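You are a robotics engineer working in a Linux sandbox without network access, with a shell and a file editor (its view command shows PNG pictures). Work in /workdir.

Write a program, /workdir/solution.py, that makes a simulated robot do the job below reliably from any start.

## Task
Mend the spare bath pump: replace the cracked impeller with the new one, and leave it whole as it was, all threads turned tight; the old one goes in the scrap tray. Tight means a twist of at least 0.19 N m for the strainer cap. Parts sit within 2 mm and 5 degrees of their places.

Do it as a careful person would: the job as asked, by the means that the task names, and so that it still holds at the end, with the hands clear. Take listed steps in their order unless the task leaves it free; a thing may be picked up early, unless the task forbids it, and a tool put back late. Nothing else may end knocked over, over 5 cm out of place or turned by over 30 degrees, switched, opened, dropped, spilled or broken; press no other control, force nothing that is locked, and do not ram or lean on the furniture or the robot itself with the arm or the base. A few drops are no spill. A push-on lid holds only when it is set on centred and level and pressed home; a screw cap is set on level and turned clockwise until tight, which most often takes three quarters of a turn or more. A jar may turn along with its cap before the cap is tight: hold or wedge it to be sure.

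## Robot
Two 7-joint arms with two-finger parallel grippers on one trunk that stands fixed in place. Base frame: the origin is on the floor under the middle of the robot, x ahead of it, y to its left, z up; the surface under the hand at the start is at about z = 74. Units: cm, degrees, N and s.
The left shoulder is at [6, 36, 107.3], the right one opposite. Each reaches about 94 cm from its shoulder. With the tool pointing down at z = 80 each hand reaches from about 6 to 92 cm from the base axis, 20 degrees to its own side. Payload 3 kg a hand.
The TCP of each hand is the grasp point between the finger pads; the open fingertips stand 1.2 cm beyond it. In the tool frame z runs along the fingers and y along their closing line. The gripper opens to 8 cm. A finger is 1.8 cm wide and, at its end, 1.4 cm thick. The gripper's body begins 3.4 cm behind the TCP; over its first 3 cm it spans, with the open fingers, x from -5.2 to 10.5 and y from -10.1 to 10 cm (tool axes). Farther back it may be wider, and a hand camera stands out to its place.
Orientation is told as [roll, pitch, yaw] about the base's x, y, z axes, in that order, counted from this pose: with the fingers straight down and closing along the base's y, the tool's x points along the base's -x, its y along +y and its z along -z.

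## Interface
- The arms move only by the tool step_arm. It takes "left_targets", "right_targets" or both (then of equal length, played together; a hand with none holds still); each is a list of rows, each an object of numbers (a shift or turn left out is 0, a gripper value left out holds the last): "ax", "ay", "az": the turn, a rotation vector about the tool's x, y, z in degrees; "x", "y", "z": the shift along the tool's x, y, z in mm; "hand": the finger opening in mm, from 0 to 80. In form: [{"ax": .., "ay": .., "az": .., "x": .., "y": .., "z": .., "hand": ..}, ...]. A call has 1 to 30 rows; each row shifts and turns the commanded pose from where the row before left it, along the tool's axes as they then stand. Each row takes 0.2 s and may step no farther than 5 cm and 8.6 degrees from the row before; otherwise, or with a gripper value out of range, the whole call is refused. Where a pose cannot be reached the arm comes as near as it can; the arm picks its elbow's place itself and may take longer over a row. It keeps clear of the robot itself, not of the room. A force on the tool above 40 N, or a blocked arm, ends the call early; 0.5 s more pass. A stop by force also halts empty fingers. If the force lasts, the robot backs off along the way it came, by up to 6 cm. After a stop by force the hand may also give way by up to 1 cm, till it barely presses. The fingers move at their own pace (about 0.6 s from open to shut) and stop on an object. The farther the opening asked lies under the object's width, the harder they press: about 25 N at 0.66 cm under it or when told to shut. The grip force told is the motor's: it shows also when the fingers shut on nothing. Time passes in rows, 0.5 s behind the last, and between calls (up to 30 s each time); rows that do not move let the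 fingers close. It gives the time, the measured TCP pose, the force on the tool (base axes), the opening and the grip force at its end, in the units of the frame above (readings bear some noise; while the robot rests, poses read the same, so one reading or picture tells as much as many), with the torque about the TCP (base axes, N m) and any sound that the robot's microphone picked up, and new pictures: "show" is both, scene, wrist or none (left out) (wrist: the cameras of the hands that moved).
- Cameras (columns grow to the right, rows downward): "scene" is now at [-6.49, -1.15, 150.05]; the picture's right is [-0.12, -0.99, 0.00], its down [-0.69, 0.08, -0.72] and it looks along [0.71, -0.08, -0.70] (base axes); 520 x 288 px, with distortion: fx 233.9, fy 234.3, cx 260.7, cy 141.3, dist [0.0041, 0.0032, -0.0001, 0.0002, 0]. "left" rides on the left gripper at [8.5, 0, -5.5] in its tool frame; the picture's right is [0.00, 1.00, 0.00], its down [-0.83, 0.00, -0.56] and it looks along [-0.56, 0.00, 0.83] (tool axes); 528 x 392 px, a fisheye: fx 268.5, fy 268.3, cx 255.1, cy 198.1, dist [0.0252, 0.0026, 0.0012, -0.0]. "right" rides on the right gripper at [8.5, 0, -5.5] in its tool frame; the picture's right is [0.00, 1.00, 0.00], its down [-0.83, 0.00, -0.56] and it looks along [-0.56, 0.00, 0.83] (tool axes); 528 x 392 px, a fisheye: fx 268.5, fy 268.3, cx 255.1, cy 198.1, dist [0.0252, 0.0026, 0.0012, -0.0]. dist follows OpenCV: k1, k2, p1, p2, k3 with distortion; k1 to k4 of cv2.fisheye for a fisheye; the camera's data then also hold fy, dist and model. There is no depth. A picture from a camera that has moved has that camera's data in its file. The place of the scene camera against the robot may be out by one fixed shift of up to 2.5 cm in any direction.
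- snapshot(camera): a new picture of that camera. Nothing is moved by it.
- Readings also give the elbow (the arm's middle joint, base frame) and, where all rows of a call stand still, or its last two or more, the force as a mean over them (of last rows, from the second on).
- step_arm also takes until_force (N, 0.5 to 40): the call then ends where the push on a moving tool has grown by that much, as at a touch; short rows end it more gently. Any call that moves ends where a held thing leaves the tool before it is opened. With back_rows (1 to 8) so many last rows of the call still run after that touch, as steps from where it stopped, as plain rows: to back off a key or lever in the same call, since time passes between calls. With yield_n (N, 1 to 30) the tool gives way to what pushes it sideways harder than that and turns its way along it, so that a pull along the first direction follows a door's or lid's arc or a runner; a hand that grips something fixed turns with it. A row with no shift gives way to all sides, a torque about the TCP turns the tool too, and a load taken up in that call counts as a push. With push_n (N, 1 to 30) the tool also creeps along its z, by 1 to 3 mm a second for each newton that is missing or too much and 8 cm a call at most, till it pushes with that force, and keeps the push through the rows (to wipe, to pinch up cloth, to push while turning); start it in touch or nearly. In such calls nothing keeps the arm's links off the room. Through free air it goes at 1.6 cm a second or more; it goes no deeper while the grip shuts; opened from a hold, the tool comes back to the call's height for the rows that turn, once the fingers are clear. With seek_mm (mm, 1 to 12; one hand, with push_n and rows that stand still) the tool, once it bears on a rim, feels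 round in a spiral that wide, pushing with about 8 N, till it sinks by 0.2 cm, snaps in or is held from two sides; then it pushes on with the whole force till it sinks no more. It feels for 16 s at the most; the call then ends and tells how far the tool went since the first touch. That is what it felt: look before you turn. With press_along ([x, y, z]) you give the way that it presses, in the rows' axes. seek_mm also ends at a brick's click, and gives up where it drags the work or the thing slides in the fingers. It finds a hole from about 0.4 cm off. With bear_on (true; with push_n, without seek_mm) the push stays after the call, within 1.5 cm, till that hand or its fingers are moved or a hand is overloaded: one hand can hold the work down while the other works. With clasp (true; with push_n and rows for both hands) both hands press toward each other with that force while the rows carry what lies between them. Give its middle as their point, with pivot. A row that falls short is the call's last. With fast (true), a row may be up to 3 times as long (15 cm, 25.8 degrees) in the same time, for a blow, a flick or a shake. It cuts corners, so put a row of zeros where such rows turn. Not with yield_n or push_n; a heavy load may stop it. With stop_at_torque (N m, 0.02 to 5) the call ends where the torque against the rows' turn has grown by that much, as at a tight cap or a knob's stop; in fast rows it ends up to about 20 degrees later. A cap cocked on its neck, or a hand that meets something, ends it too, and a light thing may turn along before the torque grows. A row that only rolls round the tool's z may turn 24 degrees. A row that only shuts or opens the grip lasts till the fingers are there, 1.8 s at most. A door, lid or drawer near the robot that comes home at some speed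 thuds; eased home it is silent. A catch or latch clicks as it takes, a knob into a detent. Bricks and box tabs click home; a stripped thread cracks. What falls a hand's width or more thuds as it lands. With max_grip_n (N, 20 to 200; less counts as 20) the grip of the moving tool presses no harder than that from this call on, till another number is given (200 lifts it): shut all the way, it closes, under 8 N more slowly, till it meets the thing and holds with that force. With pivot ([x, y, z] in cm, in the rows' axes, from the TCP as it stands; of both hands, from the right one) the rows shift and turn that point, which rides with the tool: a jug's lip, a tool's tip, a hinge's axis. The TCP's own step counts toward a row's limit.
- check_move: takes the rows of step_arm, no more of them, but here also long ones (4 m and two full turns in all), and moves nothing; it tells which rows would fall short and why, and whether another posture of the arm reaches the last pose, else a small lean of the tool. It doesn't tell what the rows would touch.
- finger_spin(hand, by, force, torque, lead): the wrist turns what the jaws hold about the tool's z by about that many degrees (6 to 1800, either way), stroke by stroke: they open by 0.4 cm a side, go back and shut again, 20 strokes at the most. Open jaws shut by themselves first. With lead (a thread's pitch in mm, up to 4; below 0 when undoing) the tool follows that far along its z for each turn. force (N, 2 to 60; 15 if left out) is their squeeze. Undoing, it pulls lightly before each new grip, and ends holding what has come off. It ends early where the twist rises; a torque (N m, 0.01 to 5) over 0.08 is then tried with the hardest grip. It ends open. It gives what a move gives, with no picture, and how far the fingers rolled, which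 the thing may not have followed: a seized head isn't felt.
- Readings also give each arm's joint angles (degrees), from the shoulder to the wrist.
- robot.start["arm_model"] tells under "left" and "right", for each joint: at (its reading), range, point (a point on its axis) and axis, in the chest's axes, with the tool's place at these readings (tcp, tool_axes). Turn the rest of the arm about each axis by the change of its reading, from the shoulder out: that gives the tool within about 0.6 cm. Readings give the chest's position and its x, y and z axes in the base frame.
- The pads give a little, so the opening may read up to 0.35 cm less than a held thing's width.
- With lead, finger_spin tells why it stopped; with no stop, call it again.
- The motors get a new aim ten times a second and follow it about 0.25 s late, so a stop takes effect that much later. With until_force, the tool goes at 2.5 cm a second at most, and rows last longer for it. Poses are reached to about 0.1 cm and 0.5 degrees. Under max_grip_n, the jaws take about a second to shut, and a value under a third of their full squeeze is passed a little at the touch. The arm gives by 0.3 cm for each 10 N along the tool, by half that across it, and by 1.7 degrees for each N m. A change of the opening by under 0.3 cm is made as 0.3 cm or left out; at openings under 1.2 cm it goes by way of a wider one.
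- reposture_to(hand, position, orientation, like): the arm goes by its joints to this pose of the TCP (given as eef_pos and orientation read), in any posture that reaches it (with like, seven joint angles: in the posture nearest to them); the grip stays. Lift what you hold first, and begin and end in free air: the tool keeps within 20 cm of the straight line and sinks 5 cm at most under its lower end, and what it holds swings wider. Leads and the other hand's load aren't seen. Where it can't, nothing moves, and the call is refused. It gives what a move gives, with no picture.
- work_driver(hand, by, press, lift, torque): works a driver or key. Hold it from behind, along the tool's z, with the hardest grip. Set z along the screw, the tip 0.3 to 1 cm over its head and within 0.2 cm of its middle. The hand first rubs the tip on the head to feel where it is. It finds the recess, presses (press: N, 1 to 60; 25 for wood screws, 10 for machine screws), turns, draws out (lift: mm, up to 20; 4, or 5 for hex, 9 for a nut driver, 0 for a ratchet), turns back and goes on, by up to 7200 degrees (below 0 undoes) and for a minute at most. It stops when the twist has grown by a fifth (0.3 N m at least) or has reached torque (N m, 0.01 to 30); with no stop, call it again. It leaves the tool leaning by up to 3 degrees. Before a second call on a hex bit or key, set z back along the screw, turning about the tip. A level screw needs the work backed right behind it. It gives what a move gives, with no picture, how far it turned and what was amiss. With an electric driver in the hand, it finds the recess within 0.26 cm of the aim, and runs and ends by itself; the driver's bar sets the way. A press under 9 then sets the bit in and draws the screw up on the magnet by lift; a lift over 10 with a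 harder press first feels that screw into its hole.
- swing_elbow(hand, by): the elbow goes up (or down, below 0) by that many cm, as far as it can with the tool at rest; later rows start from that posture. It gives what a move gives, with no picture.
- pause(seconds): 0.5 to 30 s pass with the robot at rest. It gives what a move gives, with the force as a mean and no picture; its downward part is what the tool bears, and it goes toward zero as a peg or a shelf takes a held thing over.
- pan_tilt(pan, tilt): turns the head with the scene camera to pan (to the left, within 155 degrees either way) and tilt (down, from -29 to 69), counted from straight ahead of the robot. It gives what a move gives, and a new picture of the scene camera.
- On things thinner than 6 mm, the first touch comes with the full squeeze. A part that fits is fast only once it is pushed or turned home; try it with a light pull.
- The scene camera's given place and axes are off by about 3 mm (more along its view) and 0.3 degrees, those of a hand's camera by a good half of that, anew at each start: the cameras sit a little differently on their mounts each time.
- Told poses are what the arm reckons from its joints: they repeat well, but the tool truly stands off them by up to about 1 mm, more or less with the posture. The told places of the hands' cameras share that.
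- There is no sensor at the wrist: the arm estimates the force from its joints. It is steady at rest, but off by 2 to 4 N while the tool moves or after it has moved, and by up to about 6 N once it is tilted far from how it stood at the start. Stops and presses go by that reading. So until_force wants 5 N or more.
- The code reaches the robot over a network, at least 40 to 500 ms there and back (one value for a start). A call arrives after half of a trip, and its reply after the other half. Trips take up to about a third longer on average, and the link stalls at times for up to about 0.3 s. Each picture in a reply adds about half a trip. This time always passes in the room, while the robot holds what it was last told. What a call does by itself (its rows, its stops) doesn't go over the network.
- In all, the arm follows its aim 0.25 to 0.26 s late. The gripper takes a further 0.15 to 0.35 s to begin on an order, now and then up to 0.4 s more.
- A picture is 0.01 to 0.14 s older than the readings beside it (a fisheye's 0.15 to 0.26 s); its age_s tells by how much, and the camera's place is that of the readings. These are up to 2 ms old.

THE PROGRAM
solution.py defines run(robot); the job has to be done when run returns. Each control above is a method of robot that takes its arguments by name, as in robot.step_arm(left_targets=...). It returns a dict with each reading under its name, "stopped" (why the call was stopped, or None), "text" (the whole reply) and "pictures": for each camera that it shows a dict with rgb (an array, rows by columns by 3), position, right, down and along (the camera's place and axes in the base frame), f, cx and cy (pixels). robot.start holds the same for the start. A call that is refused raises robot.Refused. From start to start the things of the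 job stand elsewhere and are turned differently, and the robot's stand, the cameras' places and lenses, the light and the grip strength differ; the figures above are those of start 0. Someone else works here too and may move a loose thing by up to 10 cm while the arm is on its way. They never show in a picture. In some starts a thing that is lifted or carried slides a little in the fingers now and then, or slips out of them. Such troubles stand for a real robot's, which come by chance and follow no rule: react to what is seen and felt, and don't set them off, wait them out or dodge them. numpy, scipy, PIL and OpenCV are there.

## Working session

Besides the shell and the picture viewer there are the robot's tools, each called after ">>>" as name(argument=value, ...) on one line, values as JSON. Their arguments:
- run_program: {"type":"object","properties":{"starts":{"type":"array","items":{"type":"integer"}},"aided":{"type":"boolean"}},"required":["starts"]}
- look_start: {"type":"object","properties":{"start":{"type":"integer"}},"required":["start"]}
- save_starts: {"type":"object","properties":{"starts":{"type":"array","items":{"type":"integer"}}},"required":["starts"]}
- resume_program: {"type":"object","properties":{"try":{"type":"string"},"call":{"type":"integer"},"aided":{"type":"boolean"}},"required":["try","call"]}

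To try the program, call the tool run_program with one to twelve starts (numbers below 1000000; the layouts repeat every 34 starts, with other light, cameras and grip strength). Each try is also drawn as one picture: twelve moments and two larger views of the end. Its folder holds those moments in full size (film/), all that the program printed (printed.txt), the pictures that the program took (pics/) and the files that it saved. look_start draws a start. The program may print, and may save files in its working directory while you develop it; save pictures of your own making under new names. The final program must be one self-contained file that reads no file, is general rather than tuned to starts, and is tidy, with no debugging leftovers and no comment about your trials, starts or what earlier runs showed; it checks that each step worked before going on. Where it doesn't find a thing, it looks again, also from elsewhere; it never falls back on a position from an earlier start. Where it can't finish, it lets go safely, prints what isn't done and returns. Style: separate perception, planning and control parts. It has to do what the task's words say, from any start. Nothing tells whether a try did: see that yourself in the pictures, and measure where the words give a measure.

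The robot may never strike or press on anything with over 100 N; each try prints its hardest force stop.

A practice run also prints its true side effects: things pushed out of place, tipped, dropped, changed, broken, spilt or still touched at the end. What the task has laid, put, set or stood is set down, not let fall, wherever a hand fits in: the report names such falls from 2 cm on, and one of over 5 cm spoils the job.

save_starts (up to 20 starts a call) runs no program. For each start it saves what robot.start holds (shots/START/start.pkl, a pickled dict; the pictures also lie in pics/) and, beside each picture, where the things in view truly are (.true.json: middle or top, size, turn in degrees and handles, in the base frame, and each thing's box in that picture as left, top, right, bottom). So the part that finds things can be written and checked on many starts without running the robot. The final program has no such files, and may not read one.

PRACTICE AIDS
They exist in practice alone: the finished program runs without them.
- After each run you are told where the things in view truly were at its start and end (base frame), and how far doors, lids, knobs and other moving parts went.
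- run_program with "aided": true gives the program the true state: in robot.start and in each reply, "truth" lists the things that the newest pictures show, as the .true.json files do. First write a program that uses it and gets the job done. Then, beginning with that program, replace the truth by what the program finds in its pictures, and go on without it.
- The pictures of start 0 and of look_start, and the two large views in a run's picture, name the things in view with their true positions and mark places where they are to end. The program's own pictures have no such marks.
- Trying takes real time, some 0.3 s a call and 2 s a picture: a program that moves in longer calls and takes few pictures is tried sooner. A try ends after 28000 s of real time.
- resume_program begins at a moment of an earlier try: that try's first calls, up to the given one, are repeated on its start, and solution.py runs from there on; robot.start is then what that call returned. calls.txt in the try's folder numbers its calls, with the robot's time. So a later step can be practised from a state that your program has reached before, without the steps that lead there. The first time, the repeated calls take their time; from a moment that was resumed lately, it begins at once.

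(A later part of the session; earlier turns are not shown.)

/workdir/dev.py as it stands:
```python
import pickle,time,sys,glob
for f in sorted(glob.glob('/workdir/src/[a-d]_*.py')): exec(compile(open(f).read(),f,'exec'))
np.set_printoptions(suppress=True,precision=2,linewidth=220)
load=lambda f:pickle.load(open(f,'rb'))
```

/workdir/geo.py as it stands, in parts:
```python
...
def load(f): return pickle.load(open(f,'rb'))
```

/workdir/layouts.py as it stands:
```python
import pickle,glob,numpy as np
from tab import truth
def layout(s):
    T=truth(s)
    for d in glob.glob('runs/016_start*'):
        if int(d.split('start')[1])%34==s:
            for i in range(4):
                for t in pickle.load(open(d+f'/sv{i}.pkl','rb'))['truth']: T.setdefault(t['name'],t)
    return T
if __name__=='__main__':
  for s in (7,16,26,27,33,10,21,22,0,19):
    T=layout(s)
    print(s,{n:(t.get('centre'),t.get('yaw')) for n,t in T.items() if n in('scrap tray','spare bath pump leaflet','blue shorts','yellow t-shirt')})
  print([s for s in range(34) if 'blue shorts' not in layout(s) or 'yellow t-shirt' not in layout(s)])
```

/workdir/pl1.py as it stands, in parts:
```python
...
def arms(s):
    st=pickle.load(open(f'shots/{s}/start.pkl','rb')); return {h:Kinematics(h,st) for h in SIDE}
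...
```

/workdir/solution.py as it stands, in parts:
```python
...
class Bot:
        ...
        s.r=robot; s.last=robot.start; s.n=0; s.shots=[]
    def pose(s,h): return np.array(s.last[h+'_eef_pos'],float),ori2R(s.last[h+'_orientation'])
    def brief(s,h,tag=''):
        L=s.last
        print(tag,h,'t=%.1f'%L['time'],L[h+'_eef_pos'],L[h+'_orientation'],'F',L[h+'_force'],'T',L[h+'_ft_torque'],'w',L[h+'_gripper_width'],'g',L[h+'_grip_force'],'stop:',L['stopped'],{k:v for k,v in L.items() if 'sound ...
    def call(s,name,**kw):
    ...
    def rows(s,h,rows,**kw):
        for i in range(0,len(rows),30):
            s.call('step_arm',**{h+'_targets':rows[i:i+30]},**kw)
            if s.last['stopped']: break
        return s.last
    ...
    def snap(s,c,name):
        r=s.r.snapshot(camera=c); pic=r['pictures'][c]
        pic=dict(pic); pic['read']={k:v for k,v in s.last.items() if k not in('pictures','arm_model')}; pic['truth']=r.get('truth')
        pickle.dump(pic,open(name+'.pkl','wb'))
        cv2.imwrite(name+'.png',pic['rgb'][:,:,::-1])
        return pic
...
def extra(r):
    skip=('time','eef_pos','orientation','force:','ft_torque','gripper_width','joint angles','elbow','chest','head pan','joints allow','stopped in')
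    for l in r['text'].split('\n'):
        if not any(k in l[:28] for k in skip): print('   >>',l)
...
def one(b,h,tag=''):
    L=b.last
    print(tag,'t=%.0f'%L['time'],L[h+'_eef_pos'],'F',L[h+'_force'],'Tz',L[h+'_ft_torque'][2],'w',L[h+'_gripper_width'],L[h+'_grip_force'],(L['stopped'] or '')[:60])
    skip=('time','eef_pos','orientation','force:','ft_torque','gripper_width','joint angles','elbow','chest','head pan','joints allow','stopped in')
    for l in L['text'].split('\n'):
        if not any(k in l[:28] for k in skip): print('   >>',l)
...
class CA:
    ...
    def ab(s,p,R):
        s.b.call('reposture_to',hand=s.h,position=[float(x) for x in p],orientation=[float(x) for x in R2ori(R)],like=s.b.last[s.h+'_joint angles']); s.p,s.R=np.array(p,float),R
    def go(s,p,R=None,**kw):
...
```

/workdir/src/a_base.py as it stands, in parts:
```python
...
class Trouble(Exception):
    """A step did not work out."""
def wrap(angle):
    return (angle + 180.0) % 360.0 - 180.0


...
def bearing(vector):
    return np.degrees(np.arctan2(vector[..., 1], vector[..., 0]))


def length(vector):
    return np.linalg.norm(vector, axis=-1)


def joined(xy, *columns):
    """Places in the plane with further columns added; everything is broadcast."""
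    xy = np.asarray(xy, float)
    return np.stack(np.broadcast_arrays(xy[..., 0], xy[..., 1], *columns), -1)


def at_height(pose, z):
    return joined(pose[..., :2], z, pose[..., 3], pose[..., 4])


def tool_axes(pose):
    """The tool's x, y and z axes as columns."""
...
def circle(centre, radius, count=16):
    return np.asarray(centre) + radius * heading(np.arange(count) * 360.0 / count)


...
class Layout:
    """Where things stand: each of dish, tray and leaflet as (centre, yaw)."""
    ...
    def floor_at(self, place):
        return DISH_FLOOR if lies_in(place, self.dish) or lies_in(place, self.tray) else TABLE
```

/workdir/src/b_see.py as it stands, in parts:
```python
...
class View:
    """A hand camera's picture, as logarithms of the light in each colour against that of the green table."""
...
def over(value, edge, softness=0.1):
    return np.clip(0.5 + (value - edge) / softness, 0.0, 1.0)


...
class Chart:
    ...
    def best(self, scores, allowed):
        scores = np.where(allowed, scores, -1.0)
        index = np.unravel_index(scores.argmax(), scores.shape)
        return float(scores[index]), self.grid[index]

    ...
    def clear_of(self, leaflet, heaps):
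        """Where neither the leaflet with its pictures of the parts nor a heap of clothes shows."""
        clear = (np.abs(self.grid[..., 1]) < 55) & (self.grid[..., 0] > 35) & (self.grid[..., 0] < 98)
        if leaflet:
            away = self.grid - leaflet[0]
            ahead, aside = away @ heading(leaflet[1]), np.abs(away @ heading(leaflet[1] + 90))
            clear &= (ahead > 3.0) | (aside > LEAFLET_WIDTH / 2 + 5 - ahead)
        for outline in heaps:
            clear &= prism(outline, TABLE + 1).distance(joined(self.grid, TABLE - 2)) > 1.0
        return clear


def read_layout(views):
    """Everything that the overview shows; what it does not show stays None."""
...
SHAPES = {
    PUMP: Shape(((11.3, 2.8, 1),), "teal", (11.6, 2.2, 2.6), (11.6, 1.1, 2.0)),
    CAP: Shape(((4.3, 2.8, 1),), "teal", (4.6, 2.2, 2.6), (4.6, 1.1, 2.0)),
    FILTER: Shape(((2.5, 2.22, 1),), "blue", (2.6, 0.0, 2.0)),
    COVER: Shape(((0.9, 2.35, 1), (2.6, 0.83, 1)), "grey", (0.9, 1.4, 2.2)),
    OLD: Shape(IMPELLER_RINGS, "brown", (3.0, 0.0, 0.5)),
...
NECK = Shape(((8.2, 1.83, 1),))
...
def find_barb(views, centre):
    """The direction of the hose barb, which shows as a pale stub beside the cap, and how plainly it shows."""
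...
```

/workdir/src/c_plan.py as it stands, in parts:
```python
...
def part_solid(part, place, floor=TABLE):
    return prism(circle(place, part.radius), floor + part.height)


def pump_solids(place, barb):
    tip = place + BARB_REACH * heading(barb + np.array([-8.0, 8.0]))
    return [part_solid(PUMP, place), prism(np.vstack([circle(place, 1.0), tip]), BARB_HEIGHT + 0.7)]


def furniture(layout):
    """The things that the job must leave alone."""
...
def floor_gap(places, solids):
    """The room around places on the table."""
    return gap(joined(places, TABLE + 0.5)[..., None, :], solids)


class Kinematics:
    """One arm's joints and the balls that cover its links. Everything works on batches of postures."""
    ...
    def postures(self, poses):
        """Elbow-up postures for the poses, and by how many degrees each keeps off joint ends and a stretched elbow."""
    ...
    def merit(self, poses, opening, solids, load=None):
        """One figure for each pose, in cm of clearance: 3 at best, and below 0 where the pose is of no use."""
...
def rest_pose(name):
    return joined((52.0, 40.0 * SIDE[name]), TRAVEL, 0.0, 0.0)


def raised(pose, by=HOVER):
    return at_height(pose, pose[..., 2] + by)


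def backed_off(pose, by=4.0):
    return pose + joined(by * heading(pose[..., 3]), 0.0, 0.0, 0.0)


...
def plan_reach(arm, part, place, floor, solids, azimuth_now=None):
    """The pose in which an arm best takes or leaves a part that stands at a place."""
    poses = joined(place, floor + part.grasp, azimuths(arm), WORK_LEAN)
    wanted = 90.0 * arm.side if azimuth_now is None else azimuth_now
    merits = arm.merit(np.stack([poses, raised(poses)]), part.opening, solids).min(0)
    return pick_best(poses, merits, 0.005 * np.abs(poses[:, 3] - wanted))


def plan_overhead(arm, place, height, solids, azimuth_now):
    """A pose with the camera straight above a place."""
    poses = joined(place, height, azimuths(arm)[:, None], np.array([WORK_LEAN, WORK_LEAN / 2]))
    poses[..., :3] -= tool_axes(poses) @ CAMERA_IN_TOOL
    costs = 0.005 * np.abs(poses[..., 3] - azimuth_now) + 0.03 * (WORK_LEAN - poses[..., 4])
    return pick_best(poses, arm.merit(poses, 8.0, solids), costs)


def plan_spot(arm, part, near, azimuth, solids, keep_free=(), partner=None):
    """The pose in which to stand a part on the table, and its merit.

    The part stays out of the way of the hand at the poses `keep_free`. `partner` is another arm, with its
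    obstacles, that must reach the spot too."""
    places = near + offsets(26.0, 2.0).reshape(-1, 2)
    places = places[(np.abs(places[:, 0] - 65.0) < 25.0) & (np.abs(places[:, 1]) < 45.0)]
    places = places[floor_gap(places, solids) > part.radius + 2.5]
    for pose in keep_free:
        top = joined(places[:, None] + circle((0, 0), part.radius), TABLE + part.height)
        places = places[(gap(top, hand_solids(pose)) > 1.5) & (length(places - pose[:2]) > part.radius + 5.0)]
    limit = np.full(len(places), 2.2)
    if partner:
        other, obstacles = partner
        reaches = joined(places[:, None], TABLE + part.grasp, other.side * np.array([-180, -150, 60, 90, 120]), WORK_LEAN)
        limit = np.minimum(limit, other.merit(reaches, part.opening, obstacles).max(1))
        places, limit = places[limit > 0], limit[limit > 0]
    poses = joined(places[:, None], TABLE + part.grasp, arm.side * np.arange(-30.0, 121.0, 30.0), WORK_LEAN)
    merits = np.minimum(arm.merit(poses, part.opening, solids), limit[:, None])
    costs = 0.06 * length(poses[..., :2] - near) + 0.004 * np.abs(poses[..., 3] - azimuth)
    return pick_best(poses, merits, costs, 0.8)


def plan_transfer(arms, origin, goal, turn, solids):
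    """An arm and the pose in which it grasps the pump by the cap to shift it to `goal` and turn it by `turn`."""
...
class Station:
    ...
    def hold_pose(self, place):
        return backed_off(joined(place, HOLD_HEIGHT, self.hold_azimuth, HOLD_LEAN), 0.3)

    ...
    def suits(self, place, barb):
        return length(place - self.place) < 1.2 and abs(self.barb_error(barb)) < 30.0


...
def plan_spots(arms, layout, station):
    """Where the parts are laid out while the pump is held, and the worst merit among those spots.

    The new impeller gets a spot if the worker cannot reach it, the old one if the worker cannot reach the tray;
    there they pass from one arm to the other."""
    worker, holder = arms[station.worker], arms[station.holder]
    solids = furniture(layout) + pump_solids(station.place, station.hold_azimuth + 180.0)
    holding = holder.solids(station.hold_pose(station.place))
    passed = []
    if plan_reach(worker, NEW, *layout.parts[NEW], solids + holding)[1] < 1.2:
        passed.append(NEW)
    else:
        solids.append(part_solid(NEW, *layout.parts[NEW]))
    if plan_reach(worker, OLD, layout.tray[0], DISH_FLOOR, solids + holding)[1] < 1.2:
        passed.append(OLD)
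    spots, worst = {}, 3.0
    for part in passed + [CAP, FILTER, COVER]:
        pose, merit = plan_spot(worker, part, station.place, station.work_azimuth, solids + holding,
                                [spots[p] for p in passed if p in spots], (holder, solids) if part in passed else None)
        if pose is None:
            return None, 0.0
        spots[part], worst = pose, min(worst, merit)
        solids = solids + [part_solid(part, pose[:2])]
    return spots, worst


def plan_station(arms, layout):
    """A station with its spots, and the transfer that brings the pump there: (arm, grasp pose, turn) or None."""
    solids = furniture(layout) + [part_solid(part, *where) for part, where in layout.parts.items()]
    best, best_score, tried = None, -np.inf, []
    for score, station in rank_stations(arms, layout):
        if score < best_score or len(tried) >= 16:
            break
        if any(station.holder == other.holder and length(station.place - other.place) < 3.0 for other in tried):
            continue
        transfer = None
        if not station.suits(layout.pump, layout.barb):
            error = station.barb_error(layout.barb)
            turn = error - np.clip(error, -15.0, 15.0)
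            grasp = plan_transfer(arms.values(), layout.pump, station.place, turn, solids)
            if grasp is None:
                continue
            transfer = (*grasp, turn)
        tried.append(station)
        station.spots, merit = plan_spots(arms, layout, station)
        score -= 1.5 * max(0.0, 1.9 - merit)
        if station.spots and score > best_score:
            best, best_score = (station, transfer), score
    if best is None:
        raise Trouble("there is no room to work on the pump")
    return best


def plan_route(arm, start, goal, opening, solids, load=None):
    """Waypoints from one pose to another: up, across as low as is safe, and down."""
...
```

```bash
cd /workdir; python3 - <<'EOF'
s=open('src/c_plan.py').read()
s=s.replace('''def plan_spot(arm, part, near, azimuth, solids, keep_free=(), partner=None):''','''def plan_spot(arm, part, near, azimuth, solids, keep_free=(), partner=None, merit_alone=0.0):''')
s=s.replace('''obstacles, that must reach the spot too."""''','''obstacles, that should reach the spot too: a spot that it does not reach has `merit_alone` at best."""''')
s=s.replace("limit = np.minimum(limit, other.merit(reaches, part.opening, obstacles).max(1))","limit = np.clip(other.merit(reaches, part.opening, obstacles).max(1), merit_alone, 2.2)")
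s=s.replace('''[spots[p] for p in passed if p in spots], (holder, solids) if part in passed else None)''','''[spots[p] for p in passed if p in spots], (holder, solids) if part in passed else None,
                                1.7)''')
s=s.replace('''    The new impeller gets a spot if the worker cannot reach it, the old one if the worker cannot reach the tray;
    there they pass from one arm to the other."""''','''    The new impeller gets a spot if the worker cannot reach it, the old one if the worker cannot reach the tray."""''')
s=s.replace("score -= 1.5 * max(0.0, 1.9 - merit)","score -= 1.0 * max(0.0, 1.9 - merit)")
open('src/c_plan.py','w').write(s)
EOF
(OMP_NUM_THREADS=1 python3 pl1.py 0 1 5 6 10 11 15 > /tmp/o1 & OMP_NUM_THREADS=1 python3 pl1.py 17 21 22 25 28 30 32 > /tmp/o2; wait); cat /tmp/o1 /tmp/o2
```

```text
 0 [66.1 -8.4]>[ 64.1 -10.4] Hr A-100 W  65 tf ('l', [30.0, 0.0], -60) 4s cra(6,14,60) str(8,6,60) fil(-4,20,60) cov(14,12,90) m2.2 H3.0 W3.0 r3 0.0s
 1 [75.2 -4.5]>[73.2  3.5] Hr A -80 W  85 tf ('r', [30.0, 0.0], -53) 1s cra(6,6,90) str(-2,16,90) fil(14,14,120) cov(-2,24,60) m1.7 H3.0 W3.0 r3 0.0s
 5 [75.5 12.4]>[69.5  4.4] Hr A -80 W  85 tf ('l', [30.0, 0.0], -70) 2s cra(6,6,90) str(0,15,90) fil(16,8,120) cov(0,24,120) m1.7 H2.5 W3.0 r3 0.0s
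 6 [65.6 11. ]>[69.6 11. ] Hr A -80 W 100 tf ('l', [45.0, 0.0], -76) 2s cra(6,6,90) str(12,16,90) fil(-2,10,60) cov(10,24,90) m1.7 H3.0 W3.0 r3 0.0s
10 [78.  11.9]>[70.  -0.1] Hr A -90 W  75 tf ('l', [45.0, 0.0], -93) 5s cra(6,6,90) str(0,16,30) fil(0,26,30) cov(12,14,120) m1.0 H2.6 W2.7 r3 0.0s
11 [74.8  2. ]>[72.8 -2. ] Hl A 100 W -80 tf ('l', [-30.0, 0.0], 61) 3s new(-4,-8,-60) str(10,-10,-90) fil(-4,-18,-30) cov(16,-24,-120) m1.7 H3.0 W3.0 r3 0.0s
15 [ 70.3 -13.7]>[ 70.3 -13.7] Hl A  90 W -90 tf None 2s new(-6,-6,-90) str(10,-6,-90) fil(0,-12,-90) cov(10,-14,-90) m1.7 H3.0 W3.0 r3 0.0s
17 [74.8  8.5]>[70.8  0.5] Hl A 100 W -80 tf ('l', [-15.0, 0.0], 30) 3s new(-4,-8,-60) str(12,-10,-120) fil(-8,-16,0) cov(16,-18,-120) m1.7 H3.0 W3.0 r3 0.0s
21 [ 82.1 -19.5]>[ 76.1 -11.5] Hl A 100 W -95 tf ('r', [-45.0, 0.0], 105) 2s new(-6,-6,-90) str(6,-14,-90) fil(-4,-16,-90) cov(-12,-14,-60) m1.7 H2.2 W2.9 r3 0.0s
22 [ 77.7 -12.4]>[73.7 -8.4] Hl A  90 W -90 tf ('r', [-60.0, 0.0], 114) 2s new(6,-6,-90) str(-6,-13,-30) fil(-4,-24,0) cov(14,-11,-120) m1.7 H2.3 W3.0 r3 0.0s
25 [61.8 10.4]>[63.8  2.4] Hl A  80 W -85 tf ('l', [-15.0, 0.0], 21) 6s new(-8,-14,-60) str(14,-4,-90) fil(16,-12,-90) cov(16,-20,-90) m2.2 H3.0 W3.0 r3 0.0s
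28 [72.4  1.7]>[72.4 -4.3] Hl A  90 W -75 tf ('l', [-75.0, 0.0], 134) 3s new(6,-6,-90) str(16,-26,-120) fil(-2,-14,-30) cov(-8,-24,0) m0.9 H3.0 W3.0 r3 0.0s
30 [72.8 -4. ]>[66.8 -8. ] Hl A  80 W-100 tf ('l', [0.0, 0.0], 10) 11s new(6,-6,-90) str(-6,-14,-60) fil(14,-10,-90) cov(20,-16,-120) m1.7 H3.0 W3.0 r3 0.0s
32 [76.1 -1.5]>[68.1 -9.5] Hl A  70 W -95 tf ('l', [-150.0, 16.0], 24) 12s new(2,-8,-90) str(12,-6,-90) fil(8,-14,-90) cov(12,-20,-90) m1.7 H3.0 W3.0 r3 0.0s
```

```bash
cd /workdir; cat >> src/b_see.py <<'EOF'


def camera_misplacement(views, places, top):
    """How far a camera sits off its told place, from where it saw one thing while turned different ways about it."""
    equations = []
    for view, place in zip(views, places):
        ray = joined(place, top) - view.eye
        slide = view.image_axes[:2] - np.outer(ray[:2] / ray[2], view.image_axes[2])
        equations.append(np.hstack([np.eye(2), -slide]))
    solution = np.linalg.lstsq(np.vstack(equations), np.concatenate(places), rcond=None)[0]
    misfit = np.abs(np.vstack(equations) @ solution - np.concatenate(places)).max()
    return solution[2:], misfit


def find_height(view, shape, foot, around):
    """The height of a shape's foot, told by how large it shows from close by, and the fit."""
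    feet = foot + np.arange(-0.6, 1.41, 0.1)
    fits = np.array([find_round(view, shape, z, around, 0.5)[1] for z in feet])
    weights = np.maximum(fits - 0.8 * fits.max(), 0.0) + 1e-9
    return float(feet @ weights / weights.sum()), float(fits.max())
EOF
cat > src/d_ctl.py <<'EOF'


# ======================================================================================================
# Control
# ======================================================================================================

STRAIGHT_DOWN = np.diag([-1.0, 1.0, -1.0])
GOOD_FIT = 0.25


class Slipped(Trouble):
    """A part has left the fingers."""


class Link:
    """The robot and its latest readings."""

    def __init__(self, robot):
        self.robot, self.reading = robot, dict(robot.start)

    def call(self, control, **arguments):
        try:
            reply = getattr(self.robot, control)(**arguments)
        except self.robot.Refused as refusal:
            raise Trouble(f"{control} was refused: {refusal}") from refusal
        self.reading.update(reply)
        return reply


class Hand:
    """One arm with its gripper and camera. It keeps track of the commanded pose, from which rows count."""

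    def __init__(self, link, name):
        self.link, self.name = link, name
        self.arm = Kinematics(name, link.robot.start)
        self.opening, self.load = 8.0, None
        self.misplacement, self.calibrated = np.zeros(2), False
        self.pose = np.zeros(5)
        self.adopt_readings()

    def read(self, what):
        return np.array(self.link.reading[f"{self.name}_{what}"], float)

    def adopt_readings(self):
        self.axes = Rotation.from_euler("xyz", self.read("orientation"), degrees=True).as_matrix() @ STRAIGHT_DOWN
        expected = self.pose[3]
        azimuth = expected + wrap(bearing(self.axes[:, 1]) - 90.0 - expected)
        lean = math.degrees(math.atan2(self.axes[2, 0], -self.axes[2, 2]))
        self.pose = np.array([*self.read("eef_pos"), azimuth, lean])

    def solids(self):
        return self.arm.solids(self.pose, self.read("joint angles"))

    def step(self, rows, **options):
        return self.link.call("step_arm", **{f"{self.name}_targets": rows}, **options)["stopped"]

    def go(self, goal, stride=4.5, turn=8.0, **options):
        """Move in a straight line; returns why the move was stopped, if it was."""
        change = goal - self.pose
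        count = max(1, math.ceil(max(length(change[:3]) / stride, length(change[3:]) / turn)))
        poses = self.pose + np.linspace(0, 1, count + 1)[1:, None] * change
        for batch in np.array_split(poses, math.ceil(count / 30)):
            rows, position, axes = [], self.pose[:3], self.axes
            for pose in batch:
                shift = 10.0 * (pose[:3] - position) @ axes
                twist = Rotation.from_matrix(axes.T @ tool_axes(pose)).as_rotvec(degrees=True)
                rows.append(dict(zip(("x", "y", "z", "ax", "ay", "az"), map(float, [*shift, *twist]))))
                position, axes = pose[:3], tool_axes(pose)
            stopped = self.step(rows, **options)
            if stopped:
                self.pose = batch[len(batch) // 2]
                self.adopt_readings()
                return stopped
            self.pose, self.axes = batch[-1], axes
        return None

    def move(self, goal, **options):
        """Move through free air, and check that the hand got there with what it carries."""
        options.setdefault("stride", 2.5 if self.load else 4.5)
        stopped = self.go(goal, **options)
        self.check_load()
        if stopped or length(self.read("eef_pos") - goal[:3]) > 1.0:
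            raise Trouble(f"the {self.name} arm did not get where it was sent: {stopped}")

    def feel(self, goal, force):
        """Move until something pushes back; returns by how much the hand stayed short of the goal."""
        way = goal[:3] - self.pose[:3]
        self.go(goal, stride=0.5, until_force=force)
        return float((goal[:3] - self.read("eef_pos")) @ way / max(length(way), 1e-6))

    def settle(self, swing=4.0):
        """Set the commanded pose anew, and bring the posture up to `swing` degrees nearer to the planned one."""
        joints = self.read("joint angles")
        change = self.arm.postures(self.pose[None])[0][0] - joints
        axes = tool_axes(self.pose)
        try:
            self.link.call("reposture_to", hand=self.name, position=self.pose[:3].tolist(),
                           orientation=Rotation.from_matrix(axes @ STRAIGHT_DOWN).as_euler("xyz", degrees=True).tolist(),
                           like=(joints + change * min(1.0, swing / max(np.abs(change).max(), 1e-6))).tolist())
            self.axes = axes
        except Trouble:
            goal = self.pose
            self.adopt_readings()
            self.go(goal)
        self.check_load()

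    def open(self, opening):
        self.load = None
        if abs(self.read("gripper_width") - opening) > 0.2:
            self.step([{"hand": 10.0 * opening}])
        self.opening = opening

    def grip(self, part):
        """Shut the jaws; returns whether they hold something as wide as the part."""
        self.step([{"hand": 0.0}])
        self.opening = float(self.read("gripper_width"))
        return self.holds(part)

    def holds(self, part):
        return abs(self.read("gripper_width") - part.width) < 0.45

    def check_load(self):
        if self.load and self.read("gripper_width") < 0.5 * self.load.width:
            part, self.load = self.load, None
            raise Slipped(f"the {part.name} slipped from the fingers")

    def twist(self):
        return float(self.read("ft_torque")[2])

    def look(self):
        return View(self.link.call("snapshot", camera=self.name)["pictures"][self.name], self.misplacement)


class Job:
    def __init__(self, robot):
        self.link = Link(robot)
        self.hands = {name: Hand(self.link, name) for name in SIDE}
        self.arms = {name: hand.arm for name, hand in self.hands.items()}
        self.layout = Layout()
        self.station = self.holder = self.worker = None
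        self.home = None          # the pump's place and the direction of its barb as they were found
        self.seated = {}          # the height at which the holder's camera saw each part in the pump

    # ---- getting about ----

    def obstacles(self, hand, without=None):
        layout = self.layout
        solids = furniture(layout) + self.hands[OTHER[hand.name]].solids()
        solids += [part_solid(part, *where) for part, where in layout.parts.items() if part is not without]
        if layout.pump is not None and without is not PUMP:
            solids += [part_solid(PUMP, layout.pump)] if layout.barb is None else pump_solids(layout.pump, layout.barb)
        return solids

    def travel(self, hand, goal):
        route = plan_route(hand.arm, hand.pose, goal, hand.opening, self.obstacles(hand, hand.load), hand.load)
        for waypoint in route:
            if np.abs(waypoint - hand.pose).max() > 0.01:
                if hand.pose[2] > TRAVEL - 7.0 and waypoint[2] < hand.pose[2] - 5.0:
                    hand.settle(30.0)
                hand.move(waypoint)
        hand.settle()

    def rest(self, hand):
        if np.abs(hand.pose - rest_pose(hand.name)).max() > 0.5:
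            self.travel(hand, rest_pose(hand.name))

    def take_turn(self, hand):
        """Get the other hand out of the way, unless it holds the pump."""
        other = self.hands[OTHER[hand.name]]
        if other is not self.holder:
            self.rest(other)

    # ---- looking ----

    def survey(self):
        """Look over the whole table from well above everything on it."""
        for hand in self.hands.values():
            hand.move(at_height(hand.pose, max(hand.pose[2], TRAVEL)))
        for hand in self.hands.values():
            hand.move(rest_pose(hand.name))
        views = []
        for outlooks in (((63, 33, 109, 20), (63, 11, 109, 20), (70, 20, 110, 0)),
                         ((52, 25, 110, 20), (55, 3, 112, 10), (66, 38, 110, 0), (68, 5, 110, 0))):
            for hand in self.hands.values():
                for x, y, z, lean in outlooks:
                    hand.move(np.array([x, y * hand.arm.side, z, 0.0, lean]))
                    views.append(hand.look())
                hand.move(rest_pose(hand.name))
                hand.settle(30.0)
            layout = read_layout(views)
            if layout.pump is not None and layout.tray and layout.dish and layout.leaflet and layout.parts:
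                break
        if layout.pump is None or not layout.tray or not layout.parts:
            raise Trouble("the pump, the new impeller or the scrap tray is nowhere to be seen")
        self.layout = layout

    def look_down_on(self, place, height, hands):
        """A view from straight above a place, by the first of the hands that gets there with ease."""
        options = []
        for hand in hands:
            pose, merit = plan_overhead(hand.arm, place, height, self.obstacles(hand), hand.pose[3])
            if pose is not None:
                options.append((min(merit, 2.0) - 0.01 * length(pose[:3] - hand.pose[:3]), hand, pose))
        if not options:
            raise Trouble("no camera gets above the place to look at")
        _, hand, pose = max(options, key=lambda option: option[0])
        self.take_turn(hand)
        self.travel(hand, pose)
        return hand.look()

    def find_pump(self, hands=None):
        """Measure the place of the closed pump and the direction of its barb."""
        layout = self.layout
        for attempt in range(5):
            view = self.look_down_on(layout.pump, 104.0 + 2.0 * attempt, hands or self.hands.values())
            place, fit = find_round(view, SHAPES[PUMP], TABLE, layout.pump, 12.0)
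            if fit < GOOD_FIT:
                continue
            moved, layout.pump = length(place - view.eye[:2]), place
            barb, plainness = find_barb([view], place)
            if moved < 2.5 and plainness > 0.06:
                layout.barb = barb
                return
        raise Trouble("the pump is not to be made out")

    def calibrate(self, hand):
        """Find how the camera sits on the hand, by looking at the pump's cap from both ends of a stroke."""
        for _ in range(3):
            views, places = [], []
            for turn in (STROKE / 2, 0.0, -STROKE / 2):
                self.travel(hand, raised(self.pump_pose(CAP, turn)))
                views.append(hand.look())
                place, fit = find_round(views[-1], SHAPES[PUMP], TABLE, self.layout.pump, 1.5)
                if fit < GOOD_FIT:
                    return
                places.append(place)
            correction, misfit = camera_misplacement(views, places, TABLE + PUMP.height)
            if misfit < 0.06 and length(correction) < 0.7:
                hand.misplacement, hand.calibrated = hand.misplacement + correction, True
                return

    def search(self, hand, part):
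        """Look for a loose part around its last place, from ever higher up."""
        last = self.layout.parts[part][0]
        for shift, height in (((0, 0), 98.0), ((0, 0), 110.0), ((0, 14), 110.0), ((0, -14), 110.0), ((10, 0), 110.0)):
            try:
                view = self.look_down_on(last + shift, height, [hand])
            except Trouble:
                continue
            place, fit = find_round(view, SHAPES[part], TABLE + 0.2, view.eye[:2], 0.6 * (height - TABLE))
            if fit > 0.8 * GOOD_FIT:
                self.layout.parts[part] = (place, self.layout.floor_at(place))
                return
        raise Trouble(f"the {part.name} is not to be found standing on the table")

    # ---- handling loose parts ----

    def reach(self, hand, part, place, floor):
        return plan_reach(hand.arm, part, place, floor, self.obstacles(hand, part), hand.pose[3])

    def take(self, hand, part):
        """Pick up a part from the table or a dish, looking for it right up to the grasp."""
        self.take_turn(hand)
        for _ in range(8):
            place, floor = self.layout.parts[part]
            pose, _ = self.reach(hand, part, place, floor)
            if pose is None:
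                raise Trouble(f"the {part.name} is out of the {hand.name} hand's reach")
            hand.open(part.opening)
            self.travel(hand, raised(pose))
            view = hand.look()
            place, fit = find_round(view, SHAPES[part], floor, pose[:2], 1.5)
            if fit < GOOD_FIT:
                place, fit = find_round(view, SHAPES[part], floor, pose[:2], 11.0)
            if fit < GOOD_FIT:
                self.search(hand, part)
                continue
            self.layout.parts[part] = (place, self.layout.floor_at(place))
            if length(place - pose[:2]) < 1.2 and self.grasp(hand, part, joined(place, *pose[2:])):
                del self.layout.parts[part]
                self.lift(hand, part)
                return
        raise Trouble(f"the {part.name} could not be picked up")

    def grasp(self, hand, part, pose):
        """Go down on a part and shut the jaws on it. If that fails the hand goes back up, open."""
        hand.move(raised(pose))
        if hand.feel(pose, 8.0) < 0.25:
            place, fit = find_round(hand.look(), SHAPES[part], pose[2] - part.grasp, pose[:2], 1.5)
            if fit > 0.4 * GOOD_FIT and length(place - pose[:2]) < 0.7 and hand.grip(part):
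                return True
        hand.open(part.opening)
        hand.move(raised(hand.pose))
        return False

    def lift(self, hand, part, by=HOVER):
        hand.load = part
        hand.move(raised(hand.pose, by), stride=1.0)

    def lower(self, hand, pose):
        """Lower what the hand carries until the surface under it takes it over."""
        for force in (5.0, 8.0):
            if hand.feel(raised(pose, -0.2), force) < 0.6:
                break
        hand.check_load()

    def stand(self, hand, part, pose):
        """Set the carried part down, and draw the hand back."""
        self.travel(hand, raised(pose))
        self.lower(hand, pose)
        hand.open(part.opening)
        self.layout.parts[part] = (pose[:2], self.layout.floor_at(pose[:2]))
        hand.move(raised(pose))

    def spot_for(self, hand, part):
        """The planned spot of a part, or a new one if that is no longer free."""
        solids = self.obstacles(hand, part)
        pose = self.station.spots.get(part) if hand.name == self.station.worker else None
        if pose is None or hand.arm.merit(pose[None], part.opening, solids)[0] < 0.5 or \
                floor_gap(pose[None, :2], solids)[0] < part.radius + 1.5:
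            pose, _ = plan_spot(hand.arm, part, hand.pose[:2], hand.pose[3], solids)
        if pose is None:
            raise Trouble(f"there is no free spot for the {part.name}")
        return pose

    def recover(self, hand, part):
        """After a slip: get the hand clear, and find where the part came to lie."""
        self.layout.parts[part] = (hand.pose[:2], TABLE)
        hand.open(part.opening)
        hand.move(raised(hand.pose, 2.0))
        self.search(hand, part)

    def bring(self, part, goal):
        """Bring a loose part to a place with both arms free. Where no arm reaches both, it changes hands on the table."""
        for _ in range(6):
            place, floor = self.layout.parts[part]
            if length(place - goal) < 2.0:
                return
            resting = {name: furniture(self.layout) + pump_solids(self.layout.pump, self.layout.barb) for name in SIDE}
            here = {name: plan_reach(arm, part, place, floor, resting[name])[1] for name, arm in self.arms.items()}
            there = {name: plan_reach(arm, part, goal, self.layout.floor_at(goal), resting[name])[1]
                     for name, arm in self.arms.items()}
            name = max(SIDE, key=lambda n: min(here[n], there[n]))
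            direct = min(here[name], there[name]) > 0.8
            hand = self.hands[name if direct else max(SIDE, key=here.get)]
            try:
                self.take(hand, part)
                if direct:
                    pose, _ = self.reach(hand, part, goal, self.layout.floor_at(goal))
                else:
                    other = OTHER[hand.name]
                    pose, _ = plan_spot(hand.arm, part, np.array([self.layout.pump[0] - 5.0, 0.0]), hand.pose[3],
                                        self.obstacles(hand), partner=(self.arms[other], resting[other]))
                if pose is None:
                    raise Trouble(f"there is no way to pass the {part.name} on")
                self.stand(hand, part, pose)
            except Slipped as slip:
                print(slip)
                self.recover(hand, part)
        raise Trouble(f"the {part.name} could not be brought to its place")

    # ---- the pump as a whole ----

    def pump_pose(self, part, turn=0.0, place=None):
        return joined(self.layout.pump if place is None else place, part.seat + part.grasp,
                      self.station.work_azimuth + turn, WORK_LEAN)

    def shift_pump(self, hand, pose, goal, turn):
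        """Carry the pump by its cap, just over the table. Returns False if it did not stand where it was expected."""
        self.take_turn(hand)
        hand.open(PUMP.opening)
        self.travel(hand, raised(pose))
        place, fit = find_round(hand.look(), SHAPES[PUMP], TABLE, pose[:2], 1.5)
        if fit < GOOD_FIT or length(place - pose[:2]) > 1.0 or not self.grasp(hand, PUMP, joined(place, *pose[2:])):
            return False
        self.home = self.home or (place, self.layout.barb)
        arrival = joined(goal, pose[2], pose[3] + turn, pose[4])
        try:
            self.lift(hand, PUMP, 0.7)
            hand.move(raised(arrival, 0.7), stride=1.0, turn=5.0)
            self.lower(hand, arrival)
        except Slipped as slip:
            print(slip)
        hand.open(PUMP.opening)
        self.layout.pump, self.layout.barb = hand.pose[:2], self.layout.barb + hand.pose[3] - pose[3]
        hand.move(raised(hand.pose))
        return True

    def prepare(self):
        """Stand the pump where it can be held, have the new impeller within the worker's reach, and hold the pump."""
        for _ in range(8):
            self.find_pump()
            if not (self.station and self.station.suits(self.layout.pump, self.layout.barb)):
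                self.station, transfer = plan_station(self.arms, self.layout)
                if transfer:
                    name, pose, turn = transfer
                    self.shift_pump(self.hands[name], pose, self.station.place, turn)
                    continue
            self.worker = self.hands[self.station.worker]
            if NEW in self.station.spots:
                self.bring(NEW, self.station.spots[NEW][:2])
            if self.hold_pump(self.hands[self.station.holder]):
                return
        raise Trouble("the pump could not be taken hold of")

    def pump_in_place(self):
        """Whether the worker's camera shows the pump still where the station wants it."""
        place, fit = find_round(self.worker.look(), SHAPES[PUMP], TABLE, self.layout.pump, 1.5)
        if fit < GOOD_FIT or length(place - self.layout.pump) > 0.8:
            return False
        self.layout.pump = place
        return True

    def hold_pump(self, holder):
        worker = self.worker
        self.take_turn(worker)
        worker.open(CAP.opening)
        if not worker.calibrated:
            self.calibrate(worker)
        self.travel(worker, raised(self.pump_pose(CAP), 11.0))
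        if not self.pump_in_place():
            return False
        holder.open(8.0)
        self.travel(holder, raised(backed_off(self.station.hold_pose(self.layout.pump)), 14.0))
        for back in (4.0, 0.0):
            if not self.pump_in_place() or holder.feel(backed_off(self.station.hold_pose(self.layout.pump), back), 8.0) > 0.4:
                break
            if back:
                holder.settle()
        else:
            if holder.grip(PUMP):
                self.holder = holder
                return True
        self.withdraw(holder)
        return False

    def withdraw(self, holder):
        holder.open(8.0)
        self.holder = None
        away = max(0.0, 4.3 - length(holder.pose[:2] - self.layout.pump))
        holder.move(backed_off(holder.pose, away), stride=1.0)
        holder.move(at_height(holder.pose, HOLD_HEIGHT + 14.0))

    def return_pump(self):
        for _ in range(5):
            self.find_pump()
            place, turn = self.home[0], wrap(self.home[1] - self.layout.barb)
            if length(place - self.layout.pump) < 1.5 and abs(turn) < 10.0:
                return
            solids = furniture(self.layout) + [part_solid(part, *where) for part, where in self.layout.parts.items()]
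            grasp = plan_transfer(self.arms.values(), self.layout.pump, place, turn, solids)
            if grasp is None:
                break
            self.shift_pump(self.hands[grasp[0]], grasp[1], place, turn)
        raise Trouble("the pump could not be put back")

    # ---- taking the pump apart and building it up ----

    def sight(self, shape, foot):
        """From above the pump: where a part in it stands."""
        self.travel(self.worker, raised(self.pump_pose(CAP)))
        place, fit = find_round(self.worker.look(), shape, foot, self.layout.pump, 1.0)
        return place if fit > GOOD_FIT else None

    def gauge(self, part):
        return find_height(self.holder.look(), SHAPES[part], part.seat, self.layout.pump)

    def cap_is_free(self):
        """Pull lightly on the cap: one that is off its thread comes up with the hand."""
        worker = self.worker
        pose, before = worker.pose, worker.read("eef_pos")[2]
        worker.go(raised(pose, 0.6), stride=0.2)
        free = worker.read("eef_pos")[2] - before > 0.47
        worker.go(pose, stride=0.2)
        return free

    def regrip(self, turn, height):
        worker = self.worker
        worker.open(CAP.opening)
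        worker.move(at_height(self.pump_pose(CAP, turn), height))
        if not worker.grip(CAP):
            raise Trouble("the fingers did not close on the cap")

    def unscrew(self):
        worker = self.worker
        worker.open(CAP.opening)
        place = self.sight(SHAPES[PUMP], TABLE)
        if place is None:
            raise Trouble("the cap is not where the holder should have it")
        self.layout.pump = place
        self.seated[CAP] = self.gauge(CAP)
        start = self.pump_pose(CAP, -STROKE / 2)
        self.travel(worker, raised(start))
        if not self.grasp(worker, CAP, start):
            raise Trouble("the cap could not be grasped")
        for stroke in range(1, 31):
            rise = min(stroke * PITCH * STROKE / 360.0, THREAD_LENGTH)
            worker.go(raised(self.pump_pose(CAP, STROKE / 2), rise), turn=6.0)
            if rise > THREAD_LENGTH - 0.12 and self.cap_is_free():
                return
            self.regrip(-STROKE / 2, start[2] + rise)
        raise Trouble("the cap does not come off")

    def take_out(self, part):
        worker = self.worker
        if part is not CAP:
            worker.open(part.opening)
            for _ in range(3):
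                place = self.sight(NECK, TABLE) if part is OLD else self.sight(SHAPES[part], part.seat)
                if place is not None:
                    self.seated[part] = self.gauge(part)
                    if self.grasp(worker, part, self.pump_pose(part, place=place)):
                        break
            else:
                raise Trouble(f"the {part.name} could not be taken out")
            if part is OLD:
                self.layout.pump = place
        try:
            self.lift(worker, part)
            pose = None
            if part is OLD and OLD not in self.station.spots:
                pose, _ = self.reach(worker, part, self.layout.tray[0], DISH_FLOOR)
            self.stand(worker, part, self.spot_for(worker, part) if pose is None else pose)
        except Slipped as slip:
            print(slip)
            self.recover(worker, part)

    def insert(self, part):
        """Lower the carried part into its seat, trying a little to each side if it catches."""
        worker = self.worker
        seat = raised(self.pump_pose(part, STROKE / 2), THREAD_LENGTH) if part is CAP else self.pump_pose(part)
        self.travel(worker, raised(seat, HOVER - THREAD_LENGTH * (part is CAP)))
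        place, fit = find_round(worker.look(), SHAPES[part], worker.pose[2] - part.grasp, worker.pose[:2], 1.0)
        offset = place - worker.pose[:2]
        for nudge in [np.zeros(2), *circle((0, 0), 0.15, 4), *circle((0, 0), 0.3, 6)]:
            goal = joined(seat[:2] + nudge, *seat[2:])
            worker.move(at_height(goal, worker.pose[2]))
            short = worker.feel(raised(goal, -0.15), 12.0) - 0.15
            worker.check_load()
            if short < (0.18 if part is CAP else 0.3):
                return True
            worker.move(raised(worker.pose, 0.8), stride=0.5)
        worker.move(at_height(worker.pose, seat[2] + HOVER))
        return False

    def put_in(self, part):
        worker = self.worker
        for _ in range(4):
            try:
                self.take(worker, part)
                if not self.insert(part):
                    self.stand(worker, part, self.spot_for(worker, part))
                    continue
            except Slipped as slip:
                print(slip)
                self.recover(worker, part)
                continue
            if part is CAP:
                worker.load = None
                return
            worker.open(part.opening)
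            worker.move(raised(worker.pose))
            self.sight(SHAPES[part], part.seat)
            self.gauge(part)
            return
        raise Trouble(f"the {part.name} does not go into its seat")

    def tighten(self):
        """Turn the cap home. The twist is read at the holder, which stands still."""
        worker, holder = self.worker, self.holder
        slack = holder.twist()
        for stroke in range(1, 31):
            rise = max(THREAD_LENGTH - stroke * PITCH * STROKE / 360.0, 0.0)
            end = raised(self.pump_pose(CAP, -STROKE / 2), rise - 0.15 * (stroke <= 3))
            stopped = worker.go(end, turn=3.0 if rise < 0.25 else 6.0, stop_at_torque=0.25)
            if stopped or slack - holder.twist() > 0.2:
                for _ in range(12):
                    if slack - holder.twist() > TIGHT:
                        print(f"the cap is tight at {slack - holder.twist():.2f} N m")
                        worker.open(CAP.opening)
                        worker.move(raised(worker.pose))
                        self.gauge(CAP)
                        return
                    if worker.pose[3] < end[3] - 3.0:
                        break
                    worker.go(worker.pose - [0, 0, 0, 1.0, 0])
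            self.regrip(STROKE / 2, CAP.seat + CAP.grasp + rise)
            slack = holder.twist()
        raise Trouble("the cap does not get tight")

    def run(self):
        self.survey()
        self.prepare()
        self.unscrew()
        for part in (CAP, FILTER, COVER, OLD):
            self.take_out(part)
        for part in (NEW, COVER, FILTER, CAP):
            self.put_in(part)
        self.tighten()
        self.travel(self.worker, raised(self.pump_pose(CAP), 11.0))
        self.withdraw(self.holder)
        self.bring(OLD, self.layout.tray[0])
        if self.home:
            self.return_pump()
        for hand in self.hands.values():
            self.rest(hand)


def run(robot):
    Job(robot).run()
EOF
cat > src/z_dev.py <<'EOF'


# ---- development wrapper ----
import pickle as _pk, sys as _sys, time as _time, traceback as _tb
_NAMES={PUMP:'strainer cap',CAP:'strainer cap',FILTER:'pump filter',COVER:'pump cover',OLD:'cracked impeller',NEW:'new impeller'}
np.set_printoptions(suppress=True,precision=2,linewidth=200)
_LOG=[]; _S={'n':0,'t':0,'calls':0,'truth':{}}
def _who():
    f=_sys._getframe(2); out=[]; part=''
    while f:
        if isinstance(f.f_locals.get('self'),Job) and f.f_code.co_name not in('run','wrapped'):
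            out.append(f.f_code.co_name)
            if not part and isinstance(f.f_locals.get('part'),Part): part=f.f_locals['part'].name
        f=f.f_back
    return '/'.join(out[::-1])+':'+part.replace(' ','_')
def _log(*a): _LOG.append('%6.1f c%d '%(_S['t'],_S['calls'])+' '.join(str(x) for x in a))
class _Proxy:
    def __init__(s,r): s._r=r; s.start=r.start; s.Refused=r.Refused
    def __getattr__(s,name):
        def call(**kw):
            try: r=getattr(s._r,name)(**kw)
            except s._r.Refused as e: _log('REFUSED',name,_who(),e); raise
            _S['t']=r.get('time',_S['t']); _S['calls']+=1
            if name=='snapshot':
                p=r['pictures'][kw['camera']]; _S['n']+=1; p['n']=_S['n']; p['who']=_who(); p['truth']=r.get('truth'); p['cam']=kw['camera']
                p['hand']={h:(x.pose.copy(),x.misplacement.copy(),x.load and x.load.name) for h,x in _S['job'].hands.items()}
                _pk.dump({k:v for k,v in p.items()},open('v%03d.pkl'%_S['n'],'wb'))
            else:
                h=kw.get('hand') or ('left' if 'left_targets' in kw else 'right'); o=OTHER[h]
                skip=('time','eef_pos','orientation','force:','ft_torque','gripper_width','joint angles','elbow','chest','head pan','joints allow')
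                ex=[l for l in r['text'].split('\n') if not any(k in l[:28] for k in skip)]
                rows=kw.get(h+'_targets') or []
                _log(name[:4],h[0],_who(),len(rows),{k:v for k,v in kw.items() if k in('until_force','stop_at_torque')} or '',rows[0].get('hand','') if rows else '',r[h+'_eef_pos'],'F',r[h+'_force'],'Tz',r[h+'_ft_torque'][2],r[o+'_ft_torque'][2],'w',r[h+'_gripper_width'],r[h+'_grip_force'],'j4',r[h+'_joint angles'][3],('STOP '+r['stopped']) if r['stopped'] else '',' | '.join(ex))
            return r
        return call
_find_round=find_round
def find_round(view,shape,foot,around,reach):
    p,fit=_find_round(view,shape,foot,around,reach)
    if _sys._getframe(1).f_code.co_name not in('find_height','<listcomp>'):
        parts=[k for k,v in SHAPES.items() if v is shape]; n=_NAMES[parts[0]] if parts else 'neck'
        t=[t for t in view.picture.get('truth') or [] if t['name']==n]
        _log('SEE v%03d'%view.picture['n'],_who(),n.replace(' ','_'),'foot %.2f'%foot,p,'fit %.2f'%fit,'off',p-around,*(('err',p-t[0]['centre'][:2],t[0]['foot_top_z'],'tilt',t[0]['tilt']) if t else ()))
    return p,fit
def _trace(name):
    f=globals()[name]
    def g(*a,**k):
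        r=f(*a,**k); _log('CALC',name,str(r).replace('\n',' ').replace('array','')[:700]); return r
    globals()[name]=g
for _n in('find_height','camera_misplacement','find_barb','plan_station'): _trace(_n)
def run(robot):
    t0=_time.time(); job=_S['job']=Job(_Proxy(robot))
    try: job.run(); print('done')
    except Exception as e:
        _log(_tb.format_exc()); print('FAILED',type(e).__name__,str(e)[:200])
    print('t=%.0f real=%.0f calls=%d pics=%d'%(_S['t'],_time.time()-t0,_S['calls'],_S['n']))
    open('log.txt','w').write('\n'.join(_LOG)+'\n')
EOF
cat > mk.sh <<'EOF'
#!/bin/bash
cd /workdir
if [ "$1" = final ]; then cat src/[a-d]_*.py > solution.py; else cat src/[a-d]_*.py src/z_dev.py > solution.py; fi
python3 -c "import solution" && wc -l solution.py
EOF
chmod +x mk.sh; ./mk.sh
```

```text
1467 solution.py
```

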